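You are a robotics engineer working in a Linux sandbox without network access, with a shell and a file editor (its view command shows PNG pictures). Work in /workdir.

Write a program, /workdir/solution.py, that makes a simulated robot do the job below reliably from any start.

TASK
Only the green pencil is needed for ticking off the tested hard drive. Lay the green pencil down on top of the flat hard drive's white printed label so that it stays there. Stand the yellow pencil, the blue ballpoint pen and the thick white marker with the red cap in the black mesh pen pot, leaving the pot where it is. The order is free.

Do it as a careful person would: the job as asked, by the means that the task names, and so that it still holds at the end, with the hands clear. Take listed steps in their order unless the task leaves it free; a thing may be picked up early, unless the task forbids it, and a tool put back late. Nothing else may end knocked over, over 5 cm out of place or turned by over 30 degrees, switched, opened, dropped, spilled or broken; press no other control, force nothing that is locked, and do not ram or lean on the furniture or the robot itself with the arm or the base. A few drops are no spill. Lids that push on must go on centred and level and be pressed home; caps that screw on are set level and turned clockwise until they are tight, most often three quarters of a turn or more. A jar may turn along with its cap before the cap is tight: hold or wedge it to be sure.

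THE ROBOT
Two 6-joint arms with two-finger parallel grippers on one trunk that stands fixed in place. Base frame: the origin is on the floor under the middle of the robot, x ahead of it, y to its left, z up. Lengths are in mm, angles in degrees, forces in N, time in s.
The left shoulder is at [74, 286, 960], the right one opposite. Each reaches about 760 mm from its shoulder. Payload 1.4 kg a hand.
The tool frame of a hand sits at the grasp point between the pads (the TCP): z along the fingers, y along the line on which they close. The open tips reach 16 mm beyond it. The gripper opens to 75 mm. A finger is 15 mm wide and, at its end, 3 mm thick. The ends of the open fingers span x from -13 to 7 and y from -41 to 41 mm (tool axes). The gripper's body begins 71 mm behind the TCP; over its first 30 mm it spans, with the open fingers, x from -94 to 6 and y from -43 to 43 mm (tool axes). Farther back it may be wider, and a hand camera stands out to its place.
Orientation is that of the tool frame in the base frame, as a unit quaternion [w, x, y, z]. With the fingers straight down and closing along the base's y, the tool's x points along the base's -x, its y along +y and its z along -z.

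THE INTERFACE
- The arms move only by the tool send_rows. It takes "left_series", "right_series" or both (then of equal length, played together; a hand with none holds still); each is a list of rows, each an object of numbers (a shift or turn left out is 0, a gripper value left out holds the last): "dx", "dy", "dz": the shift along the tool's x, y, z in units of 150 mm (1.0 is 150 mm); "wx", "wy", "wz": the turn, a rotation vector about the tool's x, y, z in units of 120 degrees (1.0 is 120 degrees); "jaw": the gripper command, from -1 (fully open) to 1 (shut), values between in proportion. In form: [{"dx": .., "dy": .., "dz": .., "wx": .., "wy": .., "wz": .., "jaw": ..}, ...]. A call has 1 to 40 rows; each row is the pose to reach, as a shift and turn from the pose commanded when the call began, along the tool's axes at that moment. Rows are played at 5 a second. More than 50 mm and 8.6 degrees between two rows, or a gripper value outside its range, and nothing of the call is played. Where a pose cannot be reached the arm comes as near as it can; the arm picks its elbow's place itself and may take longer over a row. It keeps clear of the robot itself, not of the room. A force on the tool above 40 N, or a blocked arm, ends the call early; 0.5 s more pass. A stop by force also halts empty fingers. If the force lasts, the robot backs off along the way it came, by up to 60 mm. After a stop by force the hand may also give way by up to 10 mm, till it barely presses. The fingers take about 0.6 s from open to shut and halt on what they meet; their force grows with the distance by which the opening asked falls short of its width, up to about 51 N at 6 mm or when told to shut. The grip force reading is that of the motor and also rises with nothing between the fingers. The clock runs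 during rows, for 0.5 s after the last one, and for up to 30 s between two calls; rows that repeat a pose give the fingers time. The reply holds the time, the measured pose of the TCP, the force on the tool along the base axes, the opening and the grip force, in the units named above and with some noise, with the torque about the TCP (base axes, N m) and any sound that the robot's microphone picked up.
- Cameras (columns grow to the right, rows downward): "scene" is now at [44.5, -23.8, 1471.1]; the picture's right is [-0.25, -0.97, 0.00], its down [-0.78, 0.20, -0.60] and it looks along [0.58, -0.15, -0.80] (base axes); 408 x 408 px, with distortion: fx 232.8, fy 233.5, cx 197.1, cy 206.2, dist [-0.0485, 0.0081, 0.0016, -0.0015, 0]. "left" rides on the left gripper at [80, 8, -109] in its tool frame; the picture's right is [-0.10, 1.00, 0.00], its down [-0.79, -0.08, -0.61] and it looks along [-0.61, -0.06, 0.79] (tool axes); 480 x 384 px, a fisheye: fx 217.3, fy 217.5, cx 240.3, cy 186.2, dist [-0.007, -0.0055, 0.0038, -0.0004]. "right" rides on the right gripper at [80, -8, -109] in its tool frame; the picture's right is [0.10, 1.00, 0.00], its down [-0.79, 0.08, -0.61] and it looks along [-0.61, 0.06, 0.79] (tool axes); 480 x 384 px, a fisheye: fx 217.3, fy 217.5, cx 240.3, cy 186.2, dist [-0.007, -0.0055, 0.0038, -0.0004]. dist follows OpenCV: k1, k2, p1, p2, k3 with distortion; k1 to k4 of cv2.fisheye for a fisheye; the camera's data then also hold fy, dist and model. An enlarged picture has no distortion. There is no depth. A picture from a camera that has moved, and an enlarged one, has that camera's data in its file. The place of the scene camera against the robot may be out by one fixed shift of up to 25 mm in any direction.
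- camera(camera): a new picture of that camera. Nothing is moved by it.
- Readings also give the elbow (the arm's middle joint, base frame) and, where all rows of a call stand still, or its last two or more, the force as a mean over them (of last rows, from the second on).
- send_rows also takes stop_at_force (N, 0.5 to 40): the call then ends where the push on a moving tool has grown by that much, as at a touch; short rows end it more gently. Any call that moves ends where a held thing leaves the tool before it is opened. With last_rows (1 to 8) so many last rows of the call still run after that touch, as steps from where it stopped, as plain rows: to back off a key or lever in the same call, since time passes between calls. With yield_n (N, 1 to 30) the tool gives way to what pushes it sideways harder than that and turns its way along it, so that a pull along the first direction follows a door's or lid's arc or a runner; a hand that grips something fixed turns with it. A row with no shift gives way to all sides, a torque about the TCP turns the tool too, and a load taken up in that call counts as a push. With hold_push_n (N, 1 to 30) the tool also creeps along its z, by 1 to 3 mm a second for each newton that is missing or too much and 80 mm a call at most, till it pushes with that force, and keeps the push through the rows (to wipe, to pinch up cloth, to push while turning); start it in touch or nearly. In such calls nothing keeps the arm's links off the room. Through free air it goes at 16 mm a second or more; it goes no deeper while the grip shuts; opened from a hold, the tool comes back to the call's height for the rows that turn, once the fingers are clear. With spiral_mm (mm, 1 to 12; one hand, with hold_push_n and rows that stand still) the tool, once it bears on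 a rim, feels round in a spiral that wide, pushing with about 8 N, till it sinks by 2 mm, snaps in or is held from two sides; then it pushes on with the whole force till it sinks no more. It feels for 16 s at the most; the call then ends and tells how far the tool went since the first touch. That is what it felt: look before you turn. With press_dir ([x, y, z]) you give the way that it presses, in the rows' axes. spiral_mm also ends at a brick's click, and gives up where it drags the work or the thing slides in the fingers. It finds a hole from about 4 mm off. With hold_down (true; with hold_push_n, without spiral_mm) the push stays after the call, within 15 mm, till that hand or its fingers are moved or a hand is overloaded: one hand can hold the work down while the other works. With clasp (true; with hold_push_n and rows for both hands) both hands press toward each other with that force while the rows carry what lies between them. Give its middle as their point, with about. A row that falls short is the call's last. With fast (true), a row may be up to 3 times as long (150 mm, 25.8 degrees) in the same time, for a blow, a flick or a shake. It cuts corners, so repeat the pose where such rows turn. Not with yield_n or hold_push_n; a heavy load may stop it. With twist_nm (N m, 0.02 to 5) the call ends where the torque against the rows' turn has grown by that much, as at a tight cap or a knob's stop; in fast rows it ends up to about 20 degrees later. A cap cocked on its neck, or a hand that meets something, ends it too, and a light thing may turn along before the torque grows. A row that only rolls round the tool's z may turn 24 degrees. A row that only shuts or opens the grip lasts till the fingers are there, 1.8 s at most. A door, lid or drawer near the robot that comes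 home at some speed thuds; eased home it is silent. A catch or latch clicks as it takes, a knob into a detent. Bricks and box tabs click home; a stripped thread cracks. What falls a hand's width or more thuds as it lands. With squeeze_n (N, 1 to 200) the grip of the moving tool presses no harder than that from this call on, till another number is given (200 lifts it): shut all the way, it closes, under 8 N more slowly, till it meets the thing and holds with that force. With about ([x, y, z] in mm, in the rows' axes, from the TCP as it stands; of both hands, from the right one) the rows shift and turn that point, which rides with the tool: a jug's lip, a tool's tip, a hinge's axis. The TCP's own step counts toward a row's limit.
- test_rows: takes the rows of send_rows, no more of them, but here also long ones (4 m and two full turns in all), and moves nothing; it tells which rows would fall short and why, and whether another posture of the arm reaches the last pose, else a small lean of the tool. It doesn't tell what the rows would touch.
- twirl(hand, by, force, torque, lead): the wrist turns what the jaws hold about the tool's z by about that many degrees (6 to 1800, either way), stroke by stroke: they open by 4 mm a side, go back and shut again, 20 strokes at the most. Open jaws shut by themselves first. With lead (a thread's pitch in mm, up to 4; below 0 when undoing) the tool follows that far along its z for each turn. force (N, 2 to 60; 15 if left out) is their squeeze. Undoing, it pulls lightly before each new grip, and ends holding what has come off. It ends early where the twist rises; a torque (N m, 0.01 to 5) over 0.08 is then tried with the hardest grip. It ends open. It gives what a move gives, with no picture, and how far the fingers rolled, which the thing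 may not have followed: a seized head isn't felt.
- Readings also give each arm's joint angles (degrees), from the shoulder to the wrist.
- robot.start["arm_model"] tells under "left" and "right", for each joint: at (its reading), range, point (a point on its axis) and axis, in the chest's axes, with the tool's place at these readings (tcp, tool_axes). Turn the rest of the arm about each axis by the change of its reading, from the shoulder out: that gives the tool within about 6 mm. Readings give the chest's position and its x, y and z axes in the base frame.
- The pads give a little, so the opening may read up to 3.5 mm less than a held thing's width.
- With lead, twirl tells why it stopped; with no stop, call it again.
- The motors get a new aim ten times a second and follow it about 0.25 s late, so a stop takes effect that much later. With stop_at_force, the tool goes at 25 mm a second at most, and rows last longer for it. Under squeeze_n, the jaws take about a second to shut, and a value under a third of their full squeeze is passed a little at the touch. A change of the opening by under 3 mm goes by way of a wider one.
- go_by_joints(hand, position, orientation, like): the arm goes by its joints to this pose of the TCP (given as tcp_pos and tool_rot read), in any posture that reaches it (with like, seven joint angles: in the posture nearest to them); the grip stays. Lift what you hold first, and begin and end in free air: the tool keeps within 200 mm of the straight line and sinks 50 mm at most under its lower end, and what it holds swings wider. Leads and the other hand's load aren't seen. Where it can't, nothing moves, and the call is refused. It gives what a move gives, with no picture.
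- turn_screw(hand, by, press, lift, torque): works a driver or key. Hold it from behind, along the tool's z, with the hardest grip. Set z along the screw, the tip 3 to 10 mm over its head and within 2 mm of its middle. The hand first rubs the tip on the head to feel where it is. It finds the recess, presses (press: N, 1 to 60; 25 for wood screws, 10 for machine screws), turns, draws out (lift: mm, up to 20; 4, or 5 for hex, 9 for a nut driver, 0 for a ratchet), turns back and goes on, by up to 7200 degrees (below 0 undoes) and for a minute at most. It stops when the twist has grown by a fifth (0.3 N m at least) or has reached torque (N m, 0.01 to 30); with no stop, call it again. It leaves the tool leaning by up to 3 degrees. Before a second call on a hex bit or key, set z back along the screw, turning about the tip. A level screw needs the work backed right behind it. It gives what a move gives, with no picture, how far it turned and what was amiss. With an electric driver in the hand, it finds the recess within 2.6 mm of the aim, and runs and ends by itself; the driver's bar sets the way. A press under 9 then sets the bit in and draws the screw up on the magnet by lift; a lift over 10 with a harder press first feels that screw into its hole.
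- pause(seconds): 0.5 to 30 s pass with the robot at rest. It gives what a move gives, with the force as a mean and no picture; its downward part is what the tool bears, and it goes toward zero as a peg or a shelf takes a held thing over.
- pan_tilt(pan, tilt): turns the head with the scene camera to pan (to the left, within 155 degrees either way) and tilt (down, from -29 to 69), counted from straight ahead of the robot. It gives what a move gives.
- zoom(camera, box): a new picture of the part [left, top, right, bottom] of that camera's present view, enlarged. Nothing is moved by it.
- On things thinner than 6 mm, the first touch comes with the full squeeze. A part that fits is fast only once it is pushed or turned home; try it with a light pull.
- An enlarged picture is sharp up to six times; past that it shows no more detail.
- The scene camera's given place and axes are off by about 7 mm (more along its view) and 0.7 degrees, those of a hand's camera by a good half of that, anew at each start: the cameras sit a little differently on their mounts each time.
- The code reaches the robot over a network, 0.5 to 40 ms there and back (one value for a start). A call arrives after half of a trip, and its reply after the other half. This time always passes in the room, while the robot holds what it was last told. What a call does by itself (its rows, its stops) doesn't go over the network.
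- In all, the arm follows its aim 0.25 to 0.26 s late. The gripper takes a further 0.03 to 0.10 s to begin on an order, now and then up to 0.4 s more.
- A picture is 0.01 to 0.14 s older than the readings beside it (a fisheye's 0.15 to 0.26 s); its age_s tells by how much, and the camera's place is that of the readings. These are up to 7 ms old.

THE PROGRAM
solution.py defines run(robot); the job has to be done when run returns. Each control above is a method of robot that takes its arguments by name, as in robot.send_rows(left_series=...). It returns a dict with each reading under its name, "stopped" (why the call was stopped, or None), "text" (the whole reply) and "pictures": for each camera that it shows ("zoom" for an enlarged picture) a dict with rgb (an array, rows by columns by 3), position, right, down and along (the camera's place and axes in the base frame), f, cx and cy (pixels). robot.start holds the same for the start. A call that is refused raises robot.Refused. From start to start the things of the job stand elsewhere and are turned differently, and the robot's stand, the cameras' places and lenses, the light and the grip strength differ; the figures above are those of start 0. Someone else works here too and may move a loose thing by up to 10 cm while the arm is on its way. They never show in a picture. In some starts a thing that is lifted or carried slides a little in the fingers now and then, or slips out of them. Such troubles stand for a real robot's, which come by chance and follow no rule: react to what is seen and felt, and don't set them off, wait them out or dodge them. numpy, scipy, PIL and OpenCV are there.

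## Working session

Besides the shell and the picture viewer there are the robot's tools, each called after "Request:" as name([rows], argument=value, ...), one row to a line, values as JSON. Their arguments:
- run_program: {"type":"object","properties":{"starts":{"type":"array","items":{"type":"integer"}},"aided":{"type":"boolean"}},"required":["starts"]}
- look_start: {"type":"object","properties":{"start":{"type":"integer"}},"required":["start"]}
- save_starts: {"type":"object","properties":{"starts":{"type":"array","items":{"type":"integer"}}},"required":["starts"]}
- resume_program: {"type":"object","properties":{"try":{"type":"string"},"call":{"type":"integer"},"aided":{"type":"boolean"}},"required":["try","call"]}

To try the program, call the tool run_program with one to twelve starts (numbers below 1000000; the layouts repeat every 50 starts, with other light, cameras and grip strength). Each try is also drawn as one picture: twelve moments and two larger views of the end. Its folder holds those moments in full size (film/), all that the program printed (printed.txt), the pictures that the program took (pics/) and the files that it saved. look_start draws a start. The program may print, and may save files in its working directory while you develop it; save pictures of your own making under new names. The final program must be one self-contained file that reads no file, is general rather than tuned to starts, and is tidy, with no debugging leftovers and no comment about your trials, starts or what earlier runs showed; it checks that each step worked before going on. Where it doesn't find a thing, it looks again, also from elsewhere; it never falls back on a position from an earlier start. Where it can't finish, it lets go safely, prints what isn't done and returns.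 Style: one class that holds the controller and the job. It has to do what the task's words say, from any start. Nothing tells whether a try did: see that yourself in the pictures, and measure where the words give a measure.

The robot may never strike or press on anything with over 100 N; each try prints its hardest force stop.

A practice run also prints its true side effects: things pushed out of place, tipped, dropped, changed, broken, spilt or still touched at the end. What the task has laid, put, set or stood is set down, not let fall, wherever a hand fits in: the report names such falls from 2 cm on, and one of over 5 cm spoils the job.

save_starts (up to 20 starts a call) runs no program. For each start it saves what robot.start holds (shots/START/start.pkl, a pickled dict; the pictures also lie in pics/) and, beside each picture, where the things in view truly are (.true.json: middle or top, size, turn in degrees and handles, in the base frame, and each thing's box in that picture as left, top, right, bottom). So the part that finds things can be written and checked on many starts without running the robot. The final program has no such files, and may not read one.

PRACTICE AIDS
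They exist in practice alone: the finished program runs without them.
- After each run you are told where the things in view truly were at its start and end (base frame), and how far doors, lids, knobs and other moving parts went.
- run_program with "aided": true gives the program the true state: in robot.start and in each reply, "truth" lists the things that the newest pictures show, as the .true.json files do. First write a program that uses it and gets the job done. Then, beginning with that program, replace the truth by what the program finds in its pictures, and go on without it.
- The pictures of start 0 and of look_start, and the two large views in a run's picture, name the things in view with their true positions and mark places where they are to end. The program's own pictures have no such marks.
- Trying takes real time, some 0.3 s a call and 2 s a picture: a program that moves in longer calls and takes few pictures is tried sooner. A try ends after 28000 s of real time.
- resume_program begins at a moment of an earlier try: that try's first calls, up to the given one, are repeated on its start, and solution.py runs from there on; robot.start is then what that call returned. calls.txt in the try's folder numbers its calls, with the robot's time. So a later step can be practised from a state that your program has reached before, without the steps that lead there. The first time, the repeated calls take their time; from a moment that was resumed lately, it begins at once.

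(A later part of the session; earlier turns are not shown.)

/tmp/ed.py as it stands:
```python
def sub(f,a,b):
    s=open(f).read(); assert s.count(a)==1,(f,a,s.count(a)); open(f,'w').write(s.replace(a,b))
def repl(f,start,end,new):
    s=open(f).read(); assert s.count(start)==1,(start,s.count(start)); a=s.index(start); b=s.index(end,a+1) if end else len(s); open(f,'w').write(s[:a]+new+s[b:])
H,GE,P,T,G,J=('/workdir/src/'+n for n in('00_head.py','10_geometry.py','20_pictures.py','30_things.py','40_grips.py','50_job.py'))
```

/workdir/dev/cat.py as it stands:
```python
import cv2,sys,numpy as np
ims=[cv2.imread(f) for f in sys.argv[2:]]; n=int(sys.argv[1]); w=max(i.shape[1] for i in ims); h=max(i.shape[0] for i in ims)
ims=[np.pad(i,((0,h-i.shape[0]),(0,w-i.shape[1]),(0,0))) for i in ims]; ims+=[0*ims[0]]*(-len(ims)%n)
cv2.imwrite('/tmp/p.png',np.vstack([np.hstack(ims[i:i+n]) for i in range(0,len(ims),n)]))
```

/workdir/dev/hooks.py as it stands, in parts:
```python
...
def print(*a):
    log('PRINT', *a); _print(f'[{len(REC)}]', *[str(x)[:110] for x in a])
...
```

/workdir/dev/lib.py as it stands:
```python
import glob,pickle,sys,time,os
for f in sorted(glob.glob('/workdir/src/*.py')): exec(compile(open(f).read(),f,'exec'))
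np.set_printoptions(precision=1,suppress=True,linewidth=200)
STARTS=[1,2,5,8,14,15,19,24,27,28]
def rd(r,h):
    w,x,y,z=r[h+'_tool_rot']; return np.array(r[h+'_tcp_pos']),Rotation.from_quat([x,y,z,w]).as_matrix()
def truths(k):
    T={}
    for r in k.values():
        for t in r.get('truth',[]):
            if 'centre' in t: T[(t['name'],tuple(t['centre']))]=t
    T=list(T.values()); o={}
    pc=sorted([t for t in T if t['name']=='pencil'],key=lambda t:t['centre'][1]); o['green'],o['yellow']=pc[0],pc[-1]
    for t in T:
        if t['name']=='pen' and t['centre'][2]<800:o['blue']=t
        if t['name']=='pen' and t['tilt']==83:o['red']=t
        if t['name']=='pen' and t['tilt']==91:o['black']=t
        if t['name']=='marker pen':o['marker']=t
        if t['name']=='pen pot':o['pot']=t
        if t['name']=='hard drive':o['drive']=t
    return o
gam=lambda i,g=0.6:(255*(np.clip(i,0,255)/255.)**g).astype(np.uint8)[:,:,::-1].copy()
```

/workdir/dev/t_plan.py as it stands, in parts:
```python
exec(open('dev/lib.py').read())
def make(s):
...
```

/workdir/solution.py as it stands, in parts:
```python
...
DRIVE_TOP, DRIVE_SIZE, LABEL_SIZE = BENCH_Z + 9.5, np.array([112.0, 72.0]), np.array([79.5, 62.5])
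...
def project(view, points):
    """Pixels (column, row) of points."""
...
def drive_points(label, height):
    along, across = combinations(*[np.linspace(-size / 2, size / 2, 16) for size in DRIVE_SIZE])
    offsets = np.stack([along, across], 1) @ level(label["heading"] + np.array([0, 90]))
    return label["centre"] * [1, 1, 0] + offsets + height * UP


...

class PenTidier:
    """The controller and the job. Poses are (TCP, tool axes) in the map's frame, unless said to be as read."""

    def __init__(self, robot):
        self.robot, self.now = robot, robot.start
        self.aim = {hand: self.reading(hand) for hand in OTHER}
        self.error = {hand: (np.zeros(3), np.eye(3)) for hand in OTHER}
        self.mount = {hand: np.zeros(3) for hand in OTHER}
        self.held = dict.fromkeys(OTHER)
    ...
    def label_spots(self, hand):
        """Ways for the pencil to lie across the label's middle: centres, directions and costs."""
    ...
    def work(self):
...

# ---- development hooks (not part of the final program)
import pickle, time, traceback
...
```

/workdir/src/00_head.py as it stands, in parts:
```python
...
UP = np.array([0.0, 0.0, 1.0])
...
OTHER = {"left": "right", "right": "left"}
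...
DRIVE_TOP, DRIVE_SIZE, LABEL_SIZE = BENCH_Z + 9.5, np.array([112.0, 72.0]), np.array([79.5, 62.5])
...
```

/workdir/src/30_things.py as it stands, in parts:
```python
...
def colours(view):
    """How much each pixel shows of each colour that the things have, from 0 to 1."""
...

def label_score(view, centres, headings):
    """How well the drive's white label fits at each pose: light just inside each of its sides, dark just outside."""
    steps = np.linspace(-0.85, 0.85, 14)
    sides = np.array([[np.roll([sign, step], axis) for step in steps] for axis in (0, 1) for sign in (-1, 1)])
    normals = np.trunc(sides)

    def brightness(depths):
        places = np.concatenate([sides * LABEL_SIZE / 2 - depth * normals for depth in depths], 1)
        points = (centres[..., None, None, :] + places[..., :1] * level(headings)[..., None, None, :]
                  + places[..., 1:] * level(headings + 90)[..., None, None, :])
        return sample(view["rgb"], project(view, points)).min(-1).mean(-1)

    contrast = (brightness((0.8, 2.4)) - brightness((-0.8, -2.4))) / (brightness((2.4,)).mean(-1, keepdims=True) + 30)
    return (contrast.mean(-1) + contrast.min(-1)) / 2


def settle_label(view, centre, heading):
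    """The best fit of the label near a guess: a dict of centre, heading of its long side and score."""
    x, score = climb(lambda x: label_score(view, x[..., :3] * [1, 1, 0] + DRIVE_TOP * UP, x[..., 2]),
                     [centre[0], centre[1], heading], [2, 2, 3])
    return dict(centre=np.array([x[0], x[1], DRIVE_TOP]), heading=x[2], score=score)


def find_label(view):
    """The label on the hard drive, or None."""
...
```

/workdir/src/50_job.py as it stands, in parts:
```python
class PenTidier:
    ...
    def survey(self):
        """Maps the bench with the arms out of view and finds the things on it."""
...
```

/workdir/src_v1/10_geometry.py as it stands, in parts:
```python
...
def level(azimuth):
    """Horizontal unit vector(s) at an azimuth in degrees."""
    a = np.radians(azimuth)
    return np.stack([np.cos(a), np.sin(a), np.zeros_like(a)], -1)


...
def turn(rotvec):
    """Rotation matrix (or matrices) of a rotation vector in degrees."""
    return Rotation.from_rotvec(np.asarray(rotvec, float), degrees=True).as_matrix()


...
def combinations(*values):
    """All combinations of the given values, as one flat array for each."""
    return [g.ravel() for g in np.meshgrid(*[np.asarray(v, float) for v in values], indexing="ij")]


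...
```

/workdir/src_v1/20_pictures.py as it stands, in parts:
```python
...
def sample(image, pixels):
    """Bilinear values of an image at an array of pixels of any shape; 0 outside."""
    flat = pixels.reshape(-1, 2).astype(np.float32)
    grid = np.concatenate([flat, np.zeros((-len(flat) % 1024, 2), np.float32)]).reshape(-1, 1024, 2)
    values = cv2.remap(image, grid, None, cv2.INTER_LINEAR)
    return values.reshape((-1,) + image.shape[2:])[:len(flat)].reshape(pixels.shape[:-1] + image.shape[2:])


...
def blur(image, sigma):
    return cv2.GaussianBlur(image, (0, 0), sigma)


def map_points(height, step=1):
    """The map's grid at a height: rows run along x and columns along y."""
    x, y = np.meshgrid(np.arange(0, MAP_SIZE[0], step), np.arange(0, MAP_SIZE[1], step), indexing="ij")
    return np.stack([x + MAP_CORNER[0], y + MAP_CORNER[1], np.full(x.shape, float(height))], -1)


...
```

View /tmp/p.png

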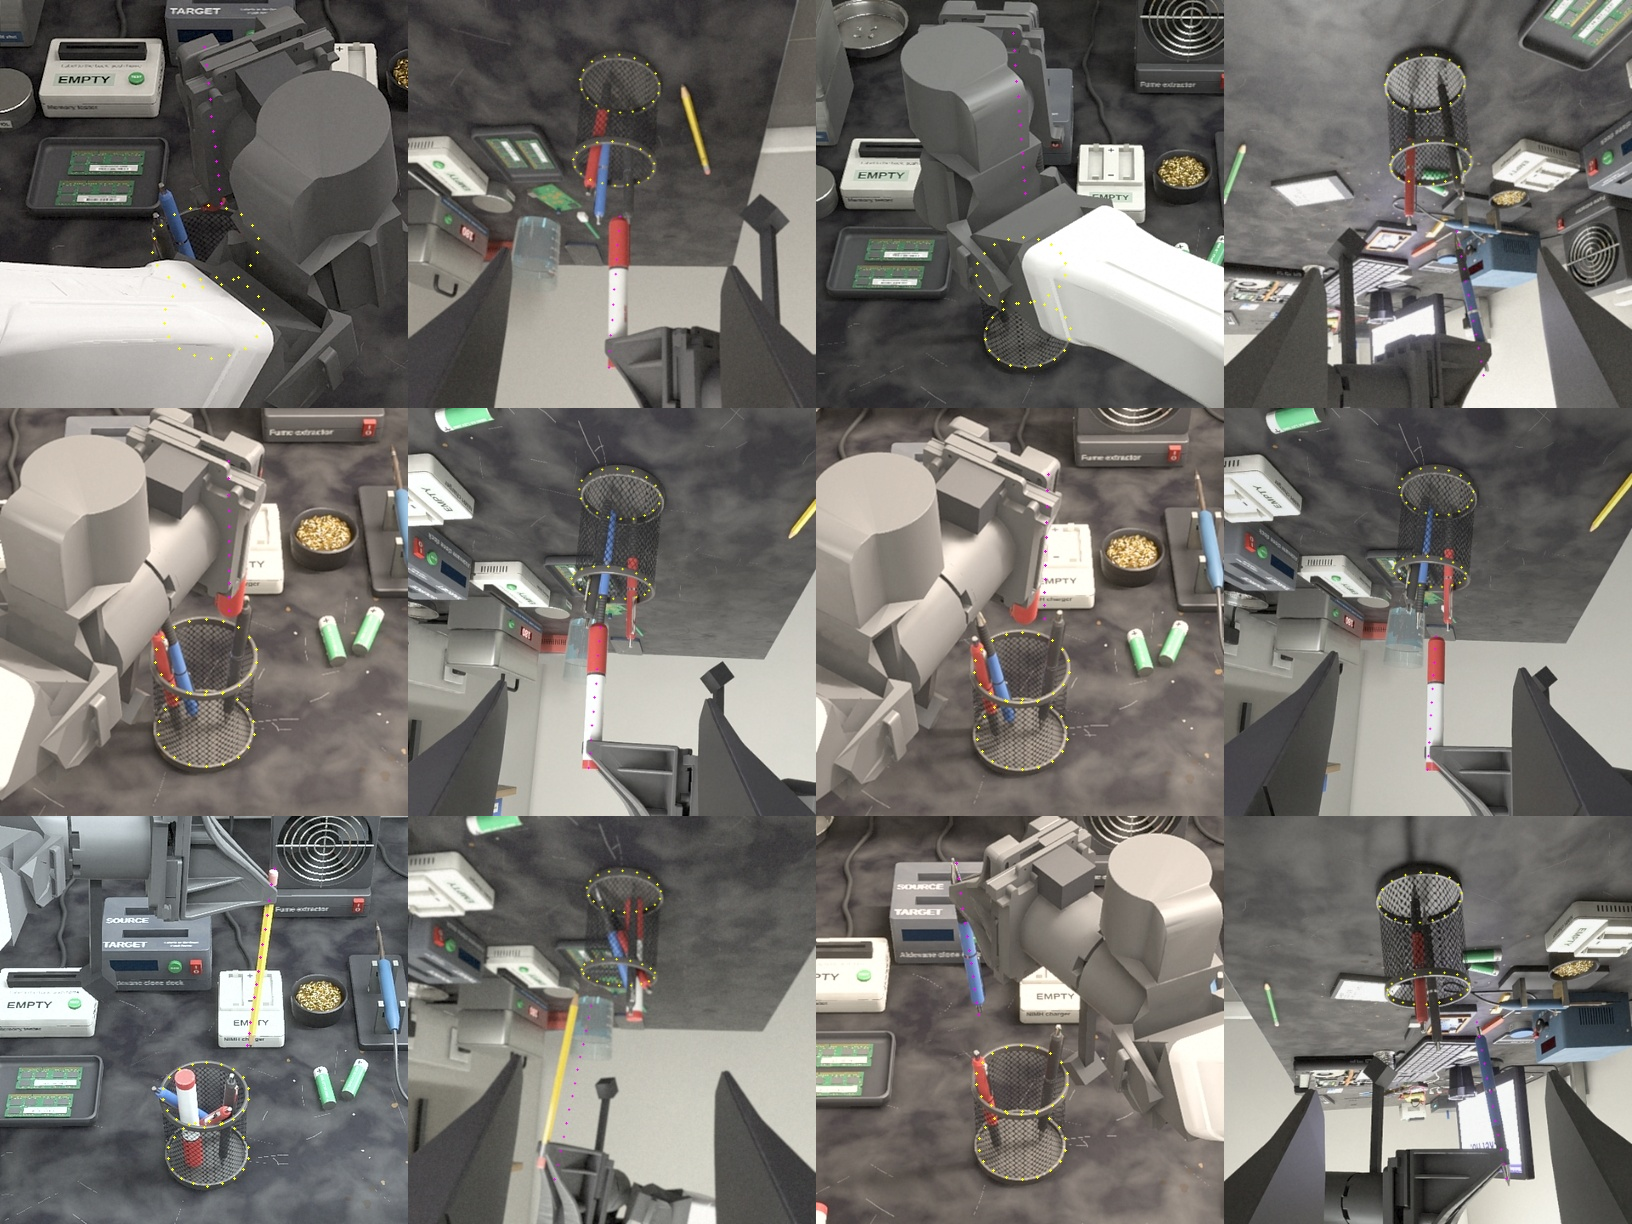

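```bash
cd /workdir && python3 - <<'EOF'
import pickle
s,R=pickle.load(open('runs/010_start21/rec.pkl','rb'))
for t in R[44][2]['truth']:
    if 'pen' in t['name']: print(t)
EOF
grep 'mount\|survey\|look \|  pot' runs/010_start21/log.txt | cut -c1-200 | head -24; python3 dev/cat.py 2 runs/010_start21/dbg_045_held.jpg runs/010_start21/dbg_100_held.jpg runs/010_start21/dbg_121_pot.jpg runs/010_start1/dbg_237_look.jpg runs/010_start1/dbg_127_look.jpg runs/010_start1/dbg_104_look.jpg
```

```text
{'name': 'pencil', 'centre': [378.0, -218.0, 764.0], 'size': [172.0, 8.0, 8.0], 'yaw': -66.0, 'tilt': 0, 'foot_top_z': [760.0, 768.0]}
{'name': 'pencil', 'centre': [376.0, 126.0, 764.0], 'size': [172.0, 8.0, 8.0], 'yaw': -91.0, 'tilt': 0, 'foot_top_z': [760.0, 768.0]}
{'name': 'pot of pens', 'top': [580.0, 36.0, 764.0], 'size': [55.0, 55.0], 'yaw': 109.0}
{'name': 'pen', 'centre': [615.0, 31.0, 999.0], 'size': [142.0, 12.0, 10.0], 'yaw': 155.0, 'tilt': 91, 'foot_top_z': [927.0, 1070.0]}
{'name': 'marker pen', 'centre': [459.0, 202.0, 769.0], 'size': [135.0, 20.0, 18.0], 'yaw': -90.0, 'tilt': 0, 'foot_top_z': [760.0, 778.0]}
{'name': 'pen', 'centre': [598.0, 58.0, 835.0], 'size': [142.0, 12.0, 10.0], 'yaw': -131.0, 'tilt': 83, 'foot_top_z': [763.0, 906.0]}
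{'name': 'pen', 'centre': [561.0, 15.0, 835.0], 'size': [142.0, 12.0, 10.0], 'yaw': 45.0, 'tilt': 91, 'foot_top_z': [763.0, 906.0]}
{'name': 'pen pot', 'centre': [580.0, 36.0, 809.0], 'size': [80.0, 80.0, 98.0], 'yaw': 109.0, 'tilt': 0, 'foot_top_z': [760.0, 858.0]}
[15] mount left [-1.4 -2.7  3.5]
[16] mount right [-1.4 -4.  -3.2]
[16]   pot [589.3  31.7] 0.75
[16] survey lift -7 pot [589.3  31.7 760. ] label 0.27 {'blue': 0.82, 'marker': 0.94, 'yellow': 0.87, 'green': 0.73} 7s
[18] look left [  3.1   2.5 -11.1   4.1   6.5   1.8] d [0. 0. 0. 0. 0. 0.]
[20] look right [ 8.  -3.8  7.5 -0.4 -3.8  1.3] d [0. 0. 0. 0. 0. 0.]
[23]   pot [589.7  30.5] 0.67
[28] look right [ 8.6 -2.4  1.1 -0.1 -3.8  2.1] d [ 0.6  1.3 -6.4  0.3  0.   0.7]
[43] look left [  5.8  -7.  -10.9   1.7   7.7   1.1] d [ 2.7 -9.5  0.2 -2.4  1.2 -0.7]
[45]   pot [589.5  29. ] 0.61
[55] look right [11.4 -4.9  1.8 -0.9 -3.6  2. ] d [ 2.9 -2.5  0.7 -0.8  0.3 -0.1]
[80]   pot [589.4  31.5] 0.75
[80] survey lift -7 pot [589.7  30.5 760. ] label 0.27 {'blue': 0.87, 'marker': 0.94, 'yellow': 0.85, 'green': 0.64} 5s
[83] look right [11.4 -7.4  1.7 -0.8 -3.6  1.7] d [-0.  -2.5 -0.2  0.1  0.  -0.3]
[98] look left [  4.8  -6.2 -11.1   1.5   7.6   1.3] d [-0.9  0.8 -0.2 -0.2 -0.1  0.2]
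[100]   pot [590.   28.8] 0.62
[121]   pot [590.1  28.5] 0.59
[134]   pot [589.4  31.6] 0.69
[134] survey lift -7 pot [589.7  30.5 760. ] label 0.27 {'marker': 0.94, 'yellow': 0.85, 'green': 0.72} 4s
[137] look left [ 6.4 -7.3 -6.8  2.1  6.7  1.4] d [ 1.6 -1.1  4.3  0.6 -0.9  0. ]
[153] look right [ 8.  -9.1  3.7 -1.5 -4.3  1.3] d [-3.4 -1.8  2.  -0.7 -0.7 -0.4]
[155]   pot [589.9  33.8] 0.59
[159]   pot [590.   33.4] 0.59
[179]   pot [590.4  35.4] 0.55
```

View /tmp/p.png

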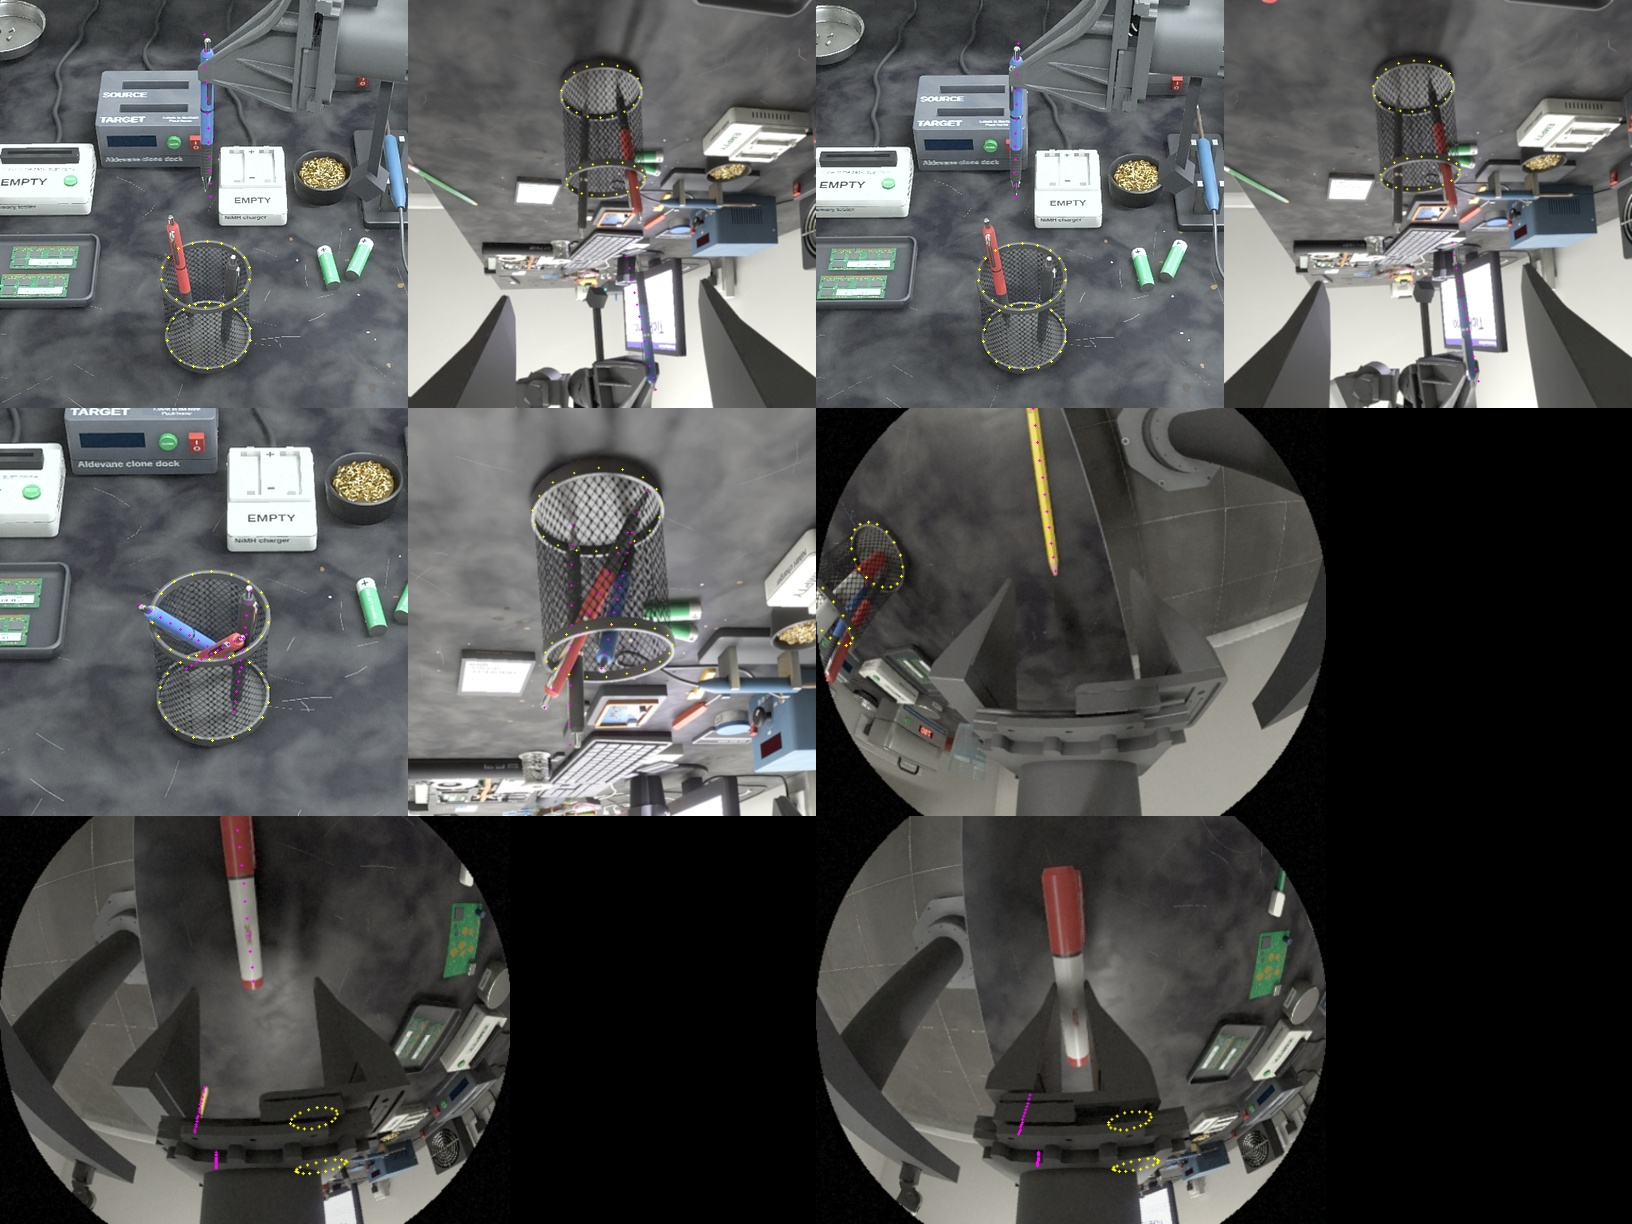

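```bash
cd /workdir && cat > dev/replay.py <<'EOF'
import pickle,sys,os
class Stop(BaseException): pass
def replay(run,n):
    """state of the run's own program just before call n+1"""
    g={}; src=open(f'/workdir/runs/{run}/solution.py').read().split('# ---- development hooks')[0]; exec(compile(src,'sol','exec'),g)
    start,REC=pickle.load(open(f'/workdir/runs/{run}/rec.pkl','rb'))
    class R:
        Refused=KeyError; i=0
        def __getattr__(s,name):
            def f(**kw):
                if s.i>=n: raise Stop()
                assert REC[s.i][0]==name,(s.i,name,REC[s.i][0]); s.i+=1; return REC[s.i-1][2]
            return f
    r=R(); r.start=start; j=g['PenTidier'](r)
    try: j.work()
    except Stop: pass
    return j,g,REC
EOF
cat > /tmp/t.py <<'EOF'
exec(open('dev/lib.py').read()); exec(open('dev/replay.py').read())
ims=[]
for run in('010_start3','010_start1'):
    j,g,REC=replay(run,16)
    im=gam(j.map['rgb'])
    for q in project(j.map,j.clutter[j.clutter[:,2]<761]): cv2.circle(im,tuple(q.astype(int).tolist()),1,(255,0,255),-1)
    for q in project(j.map,drive_points(j.label,DRIVE_TOP)): cv2.circle(im,tuple(q.astype(int).tolist()),1,(0,255,255),-1)
    ims.append(im[50:500,100:800][::-1,::-1]); print(j.label,j.label_spots('right')[2])
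cv2.imwrite('/tmp/p.png',np.hstack(ims))
EOF
python3 /tmp/t.py
```

```text
{'centre': array([ 848.3, -560.7,  769.5]), 'heading': np.float64(72.648), 'score': np.float32(0.26125208)} [2.3 0.1 1.3 inf inf inf inf inf inf inf inf inf inf inf inf inf inf inf inf inf inf inf inf inf 2.3 0.1 1.3 inf inf inf inf inf inf inf inf inf inf inf inf inf inf inf inf inf inf inf inf inf]
{'centre': array([ 773.8, -513.5,  769.5]), 'heading': np.float64(170.72351999999998), 'score': np.float32(0.2870786)} [4.9 3.8 4.4 2.  0.3 4.2 inf inf inf inf inf inf inf inf inf inf inf inf inf inf inf inf inf inf 4.9 3.8 4.4 2.  0.3 4.2 inf inf inf inf inf inf inf inf inf inf inf inf inf inf inf inf inf inf]
```

View /tmp/p.png

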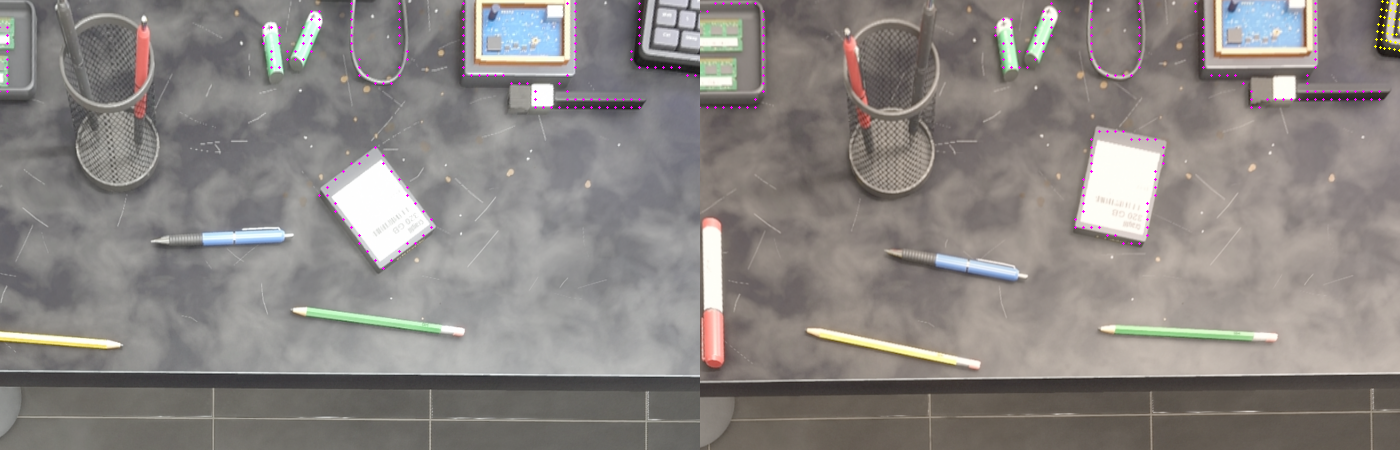

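```bash
cd /workdir && cat > /tmp/t.py <<'EOF'
exec(open('dev/lib.py').read()); exec(open('dev/replay.py').read())
M={}
for run in('010_start3','010_start1','010_start8','010_start21'):
    j,g,REC=replay(run,16); M[run]=j.map
    T=truths({i:r[2] for i,r in enumerate(REC[:16])}); c=np.array(T['drive']['centre'])+j.pot+49*UP-T['pot']['centre']
    view=j.map
    points = map_points(DRIVE_TOP, 2)
    white = sample(colours(view)["white"], project(view, points))
    patches = blur(white, 10) - blur(white, 30)
    print(run,c,T['drive']['yaw'],settle_label(view,c,T['drive']['yaw']))
    for i, k in np.argwhere((patches == ndimage.maximum_filter(patches, 15)) & (patches > 0.1)): print('  ',points[i,k],patches[i,k].round(2))
    l=settle_label(view,c,T['drive']['yaw'])
    for a in(0,90):
        p=l['centre']+np.arange(-54,55,3)[:,None]*level(l['heading']+a); print(sample(view['rgb'],project(view,p)).min(-1).astype(int))
EOF
python3 /tmp/t.py; cat dev/t_pens.py
```

```text
010_start3 [ 568.3 -178.4  764. ] -143.0 {'centre': array([ 570. , -172.1,  769.5]), 'heading': np.float64(-146.72), 'score': np.float32(0.08207442)}
   [ 420.  -254.   769.5] 0.12
   [496.  370.  769.5] 0.32
   [ 562.  -178.   769.5] 0.63
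   [ 678.  -600.   769.5] 0.2
   [ 690.  -338.   769.5] 0.16
   [690.  426.  769.5] 0.15
   [704.  214.  769.5] 0.14
   [ 754.  -482.   769.5] 0.14
   [782.  448.  769.5] 0.12
   [ 812.  -278.   769.5] 0.15
   [830.  340.  769.5] 0.15
   [ 832.  -360.   769.5] 0.13
   [840.    2.  769.5] 0.61
   [842.  224.  769.5] 0.54
   [ 850.  -552.   769.5] 0.37
[ 89  91  92  89 145 149 152 160 192 254 254 254 254 254 254 254 254 254 254 254 254 254 254 254 254 254 252 243 254 250 248 254 253 254 254 209 188]
[ 90  88  88  78  64  55  64 176 241 254 253 254 254 254 254 254 254 254 254 254 254 254 254 254 254 254 254 254 254 172 101  96  92  88  84  81 105]
010_start1 [ 588.3 -214.4  764. ] 167.0 {'centre': array([ 584.3, -217.9,  769.5]), 'heading': np.float64(167.72), 'score': np.float32(0.18547133)}
   [ 416.  -482.   769.5] 0.13
   [ 418.  -248.   769.5] 0.14
   [ 428.  -380.   769.5] 0.15
   [504.  184.  769.5] 0.27
   [ 586.  -218.   769.5] 0.63
   [682.  402.  769.5] 0.15
   [ 696.  -380.   769.5] 0.16
   [700.  188.  769.5] 0.16
   [ 722.  -334.   769.5] 0.12
   [ 766.  -524.   769.5] 0.28
   [778.  424.  769.5] 0.13
   [ 824.  -318.   769.5] 0.15
   [826.  316.  769.5] 0.11
   [ 844.  -396.   769.5] 0.13
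   [844.  202.  769.5] 0.53
   [846.  -30.  769.5] 0.6
   [ 868.  -600.   769.5] 0.2
[139 141 144 149 175 243 244 243 242 242 242 241 242 243 243 242 243 243 242 242 243 242 234 224 218 230 222 219 242 243 242 240 178 174  54  41  60]
[ 86  87  85  85  78  61 108 167 242 242 242 242 243 242 244 242 242 243 242 242 242 242 243 243 243 242 242 242 240 168 101  79  77  77  77  78  79]
010_start8 [ 600.2 -238.5  764. ] -142.0 {'centre': array([ 594.4, -236.8,  769.5]), 'heading': np.float64(-142.3888), 'score': np.float32(0.35587183)}
   [376.  618.  769.5] 0.1
   [ 414.  -462.   769.5] 0.11
   [ 416.  -398.   769.5] 0.1
   [ 430.  -232.   769.5] 0.15
   [588.  266.  769.5] 0.28
   [ 594.  -236.   769.5] 0.63
   [ 684.  -368.   769.5] 0.15
   [684.  390.  769.5] 0.14
   [700.  182.  769.5] 0.14
   [ 756.  -510.   769.5] 0.26
   [784.  406.  769.5] 0.13
   [ 814.  -308.   769.5] 0.15
   [824.  304.  769.5] 0.12
   [836.  -30.  769.5] 0.62
   [836.  196.  769.5] 0.54
   [ 852.  -580.   769.5] 0.28
[ 61 116 119 119 130 230 254 253 254 253 254 254 254 254 254 252 254 254 254 254 253 254 251 211 247 247 229 217 254 254 254 242 150 137  63  62  75]
[ 70  71  65  53  44  42  53 142 248 254 254 254 254 254 254 254 254 254 254 254 254 254 254 253 254 254 254 254 245 136  93  89  87  86  80  73  72]
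010_start21 [ 529.3 -236.3  764. ] 85.0 {'centre': array([ 530.7, -233.3,  769.5]), 'heading': np.float64(85.15552000000001), 'score': np.float32(0.27435905)}
   [ 380.  -374.   769.5] 0.11
   [466.  218.  769.5] 0.29
   [ 530.  -236.   769.5] 0.64
   [638.  410.  769.5] 0.15
   [ 646.  -358.   769.5] 0.15
   [652.  200.  769.5] 0.13
   [ 718.  -504.   769.5] 0.23
   [ 776.  -298.   769.5] 0.15
   [776.  326.  769.5] 0.12
   [794.  216.  769.5] 0.52
   [ 796.  -378.   769.5] 0.1
   [812.  -14.  769.5] 0.61
   [ 820.  -572.   769.5] 0.32
   [862.  606.  769.5] 0.13
   [ 878.  -494.   769.5] 0.1
[107 152 154 155 162 244 246 245 245 244 246 246 246 246 246 245 247 246 246 246 245 246 237 194 206 242 234 207 246 247 246 245 149 143  54  52  54]
[ 87 116  92  91  84  84  88 151 245 246 246 246 245 245 246 247 246 245 246 245 246 246 247 245 245 246 245 246 246 159  67  46  62  67  76  79  82]
exec(open('dev/lib.py').read())
out={}
for s in STARTS:
    k=pickle.load(open(f'runs/007_start{s}/keep.pkl','rb')); T=truths(k)
    tv=top_view([as_view(k[n]['pictures']['zoom']) for n in k if n.startswith('tile')])
    t0=time.time(); o=[];F={}
    for n in('marker','blue','yellow','green'):
        f=F[n]=find_lying_pen(tv,n)
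        o.append('None' if f is None else f"{(bearing(f['direction'])-T[n]['yaw']+180)%360-180:.1f} {f['score']:.2f} {(f['parts']*10).round().astype(int)}")
    t1=time.time(); pot,ps=find_pot([tv]); t2=time.time(); lab=find_label(tv); t3=time.time()
    def res(x):
        v=moved(tv,tv['position'],x); r=[]
        for n,f in F.items():
            for e in(-40,0,40):
                px=project(tv,f['centre']+e*f['direction']); 
                r.append((project(v,np.array(T[n]['centre'])+e*level(T[n]['yaw']))-px)*(1 if e==0 else 0.4))
        r.append(project(v,np.array(T['pot']['centre']))-project(tv,pot+49*UP))
        return np.r_[np.ravel(r),x[:3]]
    r=least_squares(res,np.zeros(6)); v=moved(tv,tv['position'],r.x)
    def truescale(P):
        q=project(v,P+np.array([[0,0,0],[1,0,0],[0,1,0.]])); return np.sqrt(abs(np.linalg.det(q[1:]-q[0])))
    sc=[pencil_scale(tv,F[n]) for n in('yellow','green')]
    ts=[truescale(np.array(T[n]['centre'])*[1,1,0]+760*UP) for n in('marker','blue','yellow','green')]
    d=np.array(T['drive']['centre']); d[2]=DRIVE_TOP
    print(s,' | '.join(o),np.round([t1-t0,t2-t1,t3-t2],1))
    print('    pot',round(ps,2),r.fun[-5:-3],'label',round(lab['score'],2),np.linalg.norm(project(v,d)-project(tv,lab['centre'])).round(1),round((lab['heading']-T['drive']['yaw']+90)%180-90,1),'scale',np.round(sc,3).tolist(),np.round(ts,3).tolist(),'fit',np.abs(r.fun).max().round(1))
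    tv.pop('colours'); out[s]=dict(T=T,tv=tv,x=r.x,F=F,pot=pot,label=lab)
pickle.dump(out,open('dev/survey.pkl','wb'))
```

```bash
cd /workdir && python3 - <<'EOF'
exec(open('/tmp/ed.py').read())
repl(T,'def label_score(','def settle_label','''def label_score(view, centres, headings):
    """How well the drive's label fits at each pose: evenly light inside, and darker just outside each of its sides."""
    def brightness(places):
        points = (centres[..., None, None, :] + places[..., :1] * level(headings)[..., None, None, :]
                  + places[..., 1:] * level(headings + 90)[..., None, None, :])
        return sample(view["rgb"], project(view, points)).min(-1).astype(np.float32)

    def along_sides(depths):
        return brightness(np.concatenate([sides * LABEL_SIZE / 2 - depth * np.trunc(sides) for depth in depths], 1))

    steps = np.linspace(-0.85, 0.85, 12)
    sides = np.array([[np.roll([sign, step], axis) for step in steps] for axis in (0, 1) for sign in (-1, 1)])
    face = brightness(np.stack(combinations(steps, steps), -1)[None] * LABEL_SIZE / 2)
    white = np.median(face, axis=-1)
    contrast = (along_sides((1.5, 4)) - along_sides((-1.5, -4))).mean(-1) / (white + 30)
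    uneven = np.abs(face - white[..., None]).mean((-1, -2)) / (white[..., 0] + 30)
    return (contrast.mean(-1) + contrast.min(-1)) / 2 - 2 * uneven


''')
EOF
cat > dev/maps.py <<'EOF'
exec(open('dev/lib.py').read()); exec(open('dev/replay.py').read())
S=pickle.load(open('dev/survey.pkl','rb')); out={s:d['tv'] for s,d in S.items()}
if os.path.exists('dev/maps.pkl'): out=pickle.load(open('dev/maps.pkl','rb'))
for run in sys.argv[1:]:
    j,g,REC=replay(run,16); j.map.pop('colours',None); out[run]=j.map
for v in out.values(): v['rgb']=v['rgb'].astype(np.float32)
pickle.dump(out,open('dev/maps.pkl','wb'))
EOF
python3 dev/maps.py 010_start3 010_start1 010_start8 010_start21
cat > dev/t_label.py <<'EOF'
exec(open('dev/lib.py').read())
F=[]; _s=settle_label
def settle_label(*a): F.append(_s(*a)); return F[-1]
for k,v in pickle.load(open('dev/maps.pkl','rb')).items():
    F.clear(); t0=time.time(); find_label(v); print(k,[(round(float(f['score']),2),f['centre'][:2].round().tolist()) for f in sorted(F,key=lambda f:-f['score'])[:3]],round(time.time()-t0,1))
EOF
python3 dev/t_label.py
```

```text
1 [(0.38, [582.0, -217.0]), (-0.11, [758.0, -528.0]), (-0.17, [769.0, 438.0])] 1.2
2 [(0.53, [656.0, -131.0]), (-0.35, [751.0, 201.0]), (-0.36, [734.0, 368.0])] 1.2
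5 [(0.52, [684.0, -56.0]), (-0.35, [754.0, 222.0]), (-0.4, [753.0, 381.0])] 1.0
8 [(0.46, [605.0, -242.0]), (-0.12, [768.0, -519.0]), (-0.36, [728.0, 196.0])] 1.2
14 [(0.46, [584.0, -50.0]), (-0.08, [767.0, 460.0]), (-0.1, [745.0, -522.0])] 1.3
15 [(0.47, [544.0, -289.0]), (0.0, [757.0, 376.0]), (-0.23, [739.0, -551.0])] 1.1
19 [(0.43, [445.0, -57.0]), (-0.03, [752.0, 521.0]), (-0.04, [755.0, 58.0])] 1.8
24 [(0.54, [535.0, -234.0]), (0.13, [756.0, 1.0]), (-0.01, [726.0, 452.0])] 1.5
27 [(0.49, [561.0, -75.0]), (-0.09, [768.0, -436.0]), (-0.33, [769.0, 505.0])] 1.5
28 [(0.43, [682.0, -245.0]), (-0.45, [748.0, 342.0]), (-0.53, [766.0, -412.0])] 1.0
010_start3 [(0.26, [562.0, -179.0]), (0.15, [854.0, 2.0]), (0.1, [848.0, 214.0])] 1.7
010_start1 [(0.21, [584.0, -217.0]), (0.12, [861.0, -34.0]), (0.06, [849.0, 189.0])] 1.7
010_start8 [(0.37, [594.0, -237.0]), (0.19, [850.0, -30.0]), (-0.01, [842.0, 188.0])] 1.4
010_start21 [(0.29, [530.0, -233.0]), (0.13, [827.0, -13.0]), (0.09, [800.0, 201.0])] 1.2
```

```bash
cd /workdir && python3 - <<'EOF'
exec(open('/tmp/ed.py').read())
repl(T,'    white = np.median(face','def settle_label','''    white = np.percentile(face, 75, axis=-1, keepdims=True) + 5

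    def shade(values):
        return (np.abs(values / white - 1) / 0.3 - 0.15).clip(0, 1).mean(-1)

    contrast = shade(along_sides((-1.5, -4))) - shade(along_sides((1.5, 4)))
    return (contrast.mean(-1) + contrast.min(-1)) / 2 - shade(face)[..., 0]


''')
EOF
python3 dev/t_label.py
```

```text
1 [(0.81, [582.0, -217.0]), (-0.05, [759.0, -528.0]), (-0.21, [774.0, 444.0])] 1.5
2 [(0.76, [656.0, -131.0]), (-0.43, [788.0, -550.0]), (-0.44, [745.0, 189.0])] 1.3
5 [(0.85, [684.0, -57.0]), (-0.41, [748.0, 205.0]), (-0.42, [791.0, -555.0])] 1.1
8 [(0.81, [604.0, -242.0]), (-0.04, [769.0, -520.0]), (-0.45, [790.0, 439.0])] 1.1
14 [(0.77, [585.0, -50.0]), (-0.18, [741.0, -534.0]), (-0.2, [768.0, 464.0])] 1.5
15 [(0.8, [544.0, -289.0]), (-0.11, [753.0, 374.0]), (-0.28, [742.0, -557.0])] 1.4
19 [(0.78, [446.0, -57.0]), (0.0, [690.0, -425.0]), (-0.24, [732.0, 518.0])] 1.9
24 [(0.87, [536.0, -233.0]), (0.02, [757.0, 2.0]), (-0.1, [725.0, 450.0])] 1.5
27 [(0.88, [562.0, -75.0]), (-0.11, [760.0, -435.0]), (-0.31, [787.0, 515.0])] 1.5
28 [(0.89, [683.0, -244.0]), (-0.47, [670.0, 307.0]), (-0.52, [396.0, 601.0])] 0.9
010_start3 [(0.81, [562.0, -179.0]), (0.29, [853.0, 2.0]), (0.2, [848.0, 218.0])] 1.3
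010_start1 [(0.72, [584.0, -218.0]), (0.15, [861.0, -34.0]), (0.14, [849.0, 193.0])] 1.5
010_start8 [(0.94, [594.0, -237.0]), (0.15, [850.0, -31.0]), (0.04, [842.0, 186.0])] 1.2
010_start21 [(0.92, [530.0, -233.0]), (0.26, [819.0, -5.0]), (0.17, [799.0, 201.0])] 1.3
```

```bash
cd /workdir && cat > dev/touches.py <<'EOF'
exec(open('dev/lib.py').read())
for run in sys.argv[1:]:
    start,REC=pickle.load(open(f'runs/{run}/rec.pkl','rb')); aim={h:rd(start,h) for h in OTHER}; last={h:rd(start,h)[0] for h in OTHER}; seq=[]; prev=[]
    for i,(n,kw,r) in enumerate(REC,1):
        if n!='send_rows': continue
        h='left' if 'left_series' in kw else 'right'; row=kw[h+'_series'][-1]; p,R=aim[h]
        d=R@np.array([row[k] for k in('dx','dy','dz')])*150; aim[h]=(p+d,R@turn(np.array([row[k] for k in('wx','wy','wz')])*120))
        if r['stopped']: aim[h]=rd(r,h)
        at=rd(r,h)[0]; lag=(at-aim[h][0])[2]
        if 1.5<np.linalg.norm(d)<3.1 and d[2]<-1.4: seq.append(f"{last[h][2]-at[2]:.1f}/{lag:.1f}/{r[h+'_force'][2]:.0f}")
        else:
            if seq: print(i,h[0],' '.join(prev[-3:]),'|',' '.join(seq[-7:])); seq=[]
            prev.append(f'{lag:.0f}')
        last[h]=at
EOF
python3 dev/touches.py 010_start8 010_start3 010_start1 010_start21
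```

```text
39 l 5 4 5 | 0.8/6.8/1 2.8/6.5/2 2.9/6.1/2 2.0/6.6/-0 2.6/6.5/2 0.5/8.5/2
63 l 9 7 7 | 2.8/6.8/1 3.0/6.3/1 2.2/6.6/2 2.2/6.9/2 1.9/7.5/1 0.2/9.8/2 0.1/12.1/4
93 l 5 8 8 | 3.2/7.7/1 2.1/8.1/2 2.3/8.3/2 0.1/10.7/3 0.2/13.0/4
119 l 2 -2 -0 | 2.2/0.1/2 2.1/0.5/2 2.3/0.7/2 1.8/1.4/3 0.3/3.6/5 -0.1/6.2/3 0.5/8.2/4
151 l 2 3 4 | 2.4/4.0/1 2.1/4.4/2 2.9/4.0/1 3.1/3.4/1 2.6/3.3/2 0.1/5.7/3 0.2/8.0/3
196 l -10 -6 -1 | 3.0/5.3/2 2.8/4.9/2 1.9/5.4/3 2.4/5.3/3 3.0/4.7/2 1.2/5.9/2 0.1/8.2/3
228 r 7 6 7 | 3.1/6.0/0 2.3/6.2/1 3.5/5.2/2 0.9/6.8/2 3.1/6.2/2 0.2/8.5/3 0.2/10.8/4
244 r 4 10 7 | 1.9/7.2/0 0.5/9.2/1 4.7/7.0/1 1.9/7.6/2 0.2/9.9/4 0.2/12.2/4 0.2/14.5/5
41 r -1 -0 9 | 2.3/7.7/2 2.0/8.2/2 4.6/6.1/0 0.1/8.5/2 3.6/7.4/3 0.2/9.7/2 0.0/12.2/3
55 r 1 4 5 | 2.4/4.6/1 2.8/4.3/2 1.5/5.3/1 3.3/4.5/2 1.1/5.9/2 0.4/8.0/3
84 r 2 4 7 | 3.4/6.3/2 2.2/6.6/3 3.5/5.6/1 1.4/6.7/1 2.2/7.0/1 0.7/8.8/5 0.2/11.1/4
107 r 8 7 9 | 2.9/6.2/1 2.0/6.7/2 -0.3/9.4/3 3.9/8.0/2 0.8/9.7/3 0.1/12.1/4 0.1/14.5/4
138 l 9 8 7 | 2.3/7.6/1 2.9/7.2/0 1.4/8.3/1 2.5/8.3/2 0.1/10.7/3 0.2/13.0/4
163 l 5 3 -1 | 3.0/-1.1/2 2.0/-0.6/1 2.1/-0.2/2 -0.1/2.4/2 0.2/4.7/3 0.4/6.8/4 0.0/9.3/4
193 l 2 5 5 | 2.4/5.0/2 2.3/5.2/0 3.2/4.5/2 1.4/5.6/3 0.2/7.9/5
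217 l 10 9 9 | 2.9/7.6/1 1.9/8.1/3 1.8/8.8/2 3.6/7.7/2 1.7/8.5/2 0.1/10.9/2 0.1/13.2/2
41 r -7 -6 -6 | 0.5/-0.7/1 3.1/-1.3/0 0.6/0.6/1 0.2/2.9/2 0.1/5.3/1 0.4/7.4/3 0.0/9.9/6
70 r 5 6 5 | 0.4/4.3/2 3.5/3.2/2 1.0/4.7/1 1.8/5.4/2 0.2/7.7/3 0.2/10.0/4 0.3/12.2/3
100 l -0 5 7 | 2.0/7.8/1 3.8/6.5/2 2.6/6.4/2 0.1/8.8/3 0.3/11.0/3
110 l 5 4 8 | 0.4/10.4/3 0.2/12.7/4
135 l 6 6 7 | 3.2/6.0/2 1.1/7.4/3 0.1/9.8/4
157 l 3 6 9 | 0.9/10.5/3 1.6/11.4/3 2.9/11.0/4 2.8/10.7/4 0.8/12.4/3
183 l 7 7 8 | 3.1/7.1/1 1.5/8.1/2 2.1/8.5/1 0.2/10.8/3
217 l 5 4 2 | 2.6/2.0/2 2.0/2.5/2 4.2/0.8/2 0.1/3.2/3 0.2/5.5/4 0.2/7.8/0 0.5/9.8/3
247 l 3 3 7 | 2.5/6.5/1 2.8/6.2/2 2.4/6.3/1 1.9/6.9/2 0.2/9.2/4
274 l 9 10 9 | 1.7/9.7/2 3.2/9.0/1 3.6/7.9/2 3.0/7.3/2 0.1/9.7/2 0.3/11.9/2 0.5/13.9/4
38 r 7 7 6 | 2.0/6.9/2 2.8/6.6/2 2.4/6.7/1 1.2/8.0/2 0.0/10.5/3
66 r -1 1 7 | 2.7/6.4/2 2.8/6.1/2 2.4/6.2/1 2.4/6.3/1 1.3/7.5/2 2.1/7.9/2 1.0/9.4/3
93 r 6 6 6 | 2.1/6.3/2 3.0/5.8/2 2.3/6.0/1 1.5/7.0/3 0.1/9.4/3
117 r 9 9 9 | 2.3/8.5/2 2.9/8.1/2 2.8/7.8/2 1.4/8.9/1 3.0/8.4/2 0.2/10.6/2 0.1/13.0/4
147 l 5 4 4 | 0.6/5.8/2 2.9/5.4/2 2.2/5.7/3 2.0/6.2/3 0.2/8.5/4
175 l 6 7 7 | 0.0/6.5/1 3.3/5.7/2 3.4/4.8/1 1.8/5.5/3 1.1/6.9/2 0.5/8.9/3 0.6/10.8/4
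206 l 1 3 3 | 2.2/3.3/1 2.3/3.5/2 3.0/3.0/2 0.4/5.1/4 0.2/7.4/6 0.3/9.6/8
240 l 8 8 8 | 1.4/8.1/2 3.5/7.0/2 2.8/6.7/2 1.6/7.6/2 2.7/7.4/2 1.2/8.7/2 0.4/10.7/2
271 r 4 4 4 | 3.1/3.7/2 2.7/3.5/2 2.9/3.1/1 0.7/4.9/3 0.1/7.3/4 0.1/9.7/8
285 r 7 7 7 | 3.7/6.1/1 1.3/7.3/1 2.4/7.4/1 1.5/8.4/3 0.1/10.8/3
```

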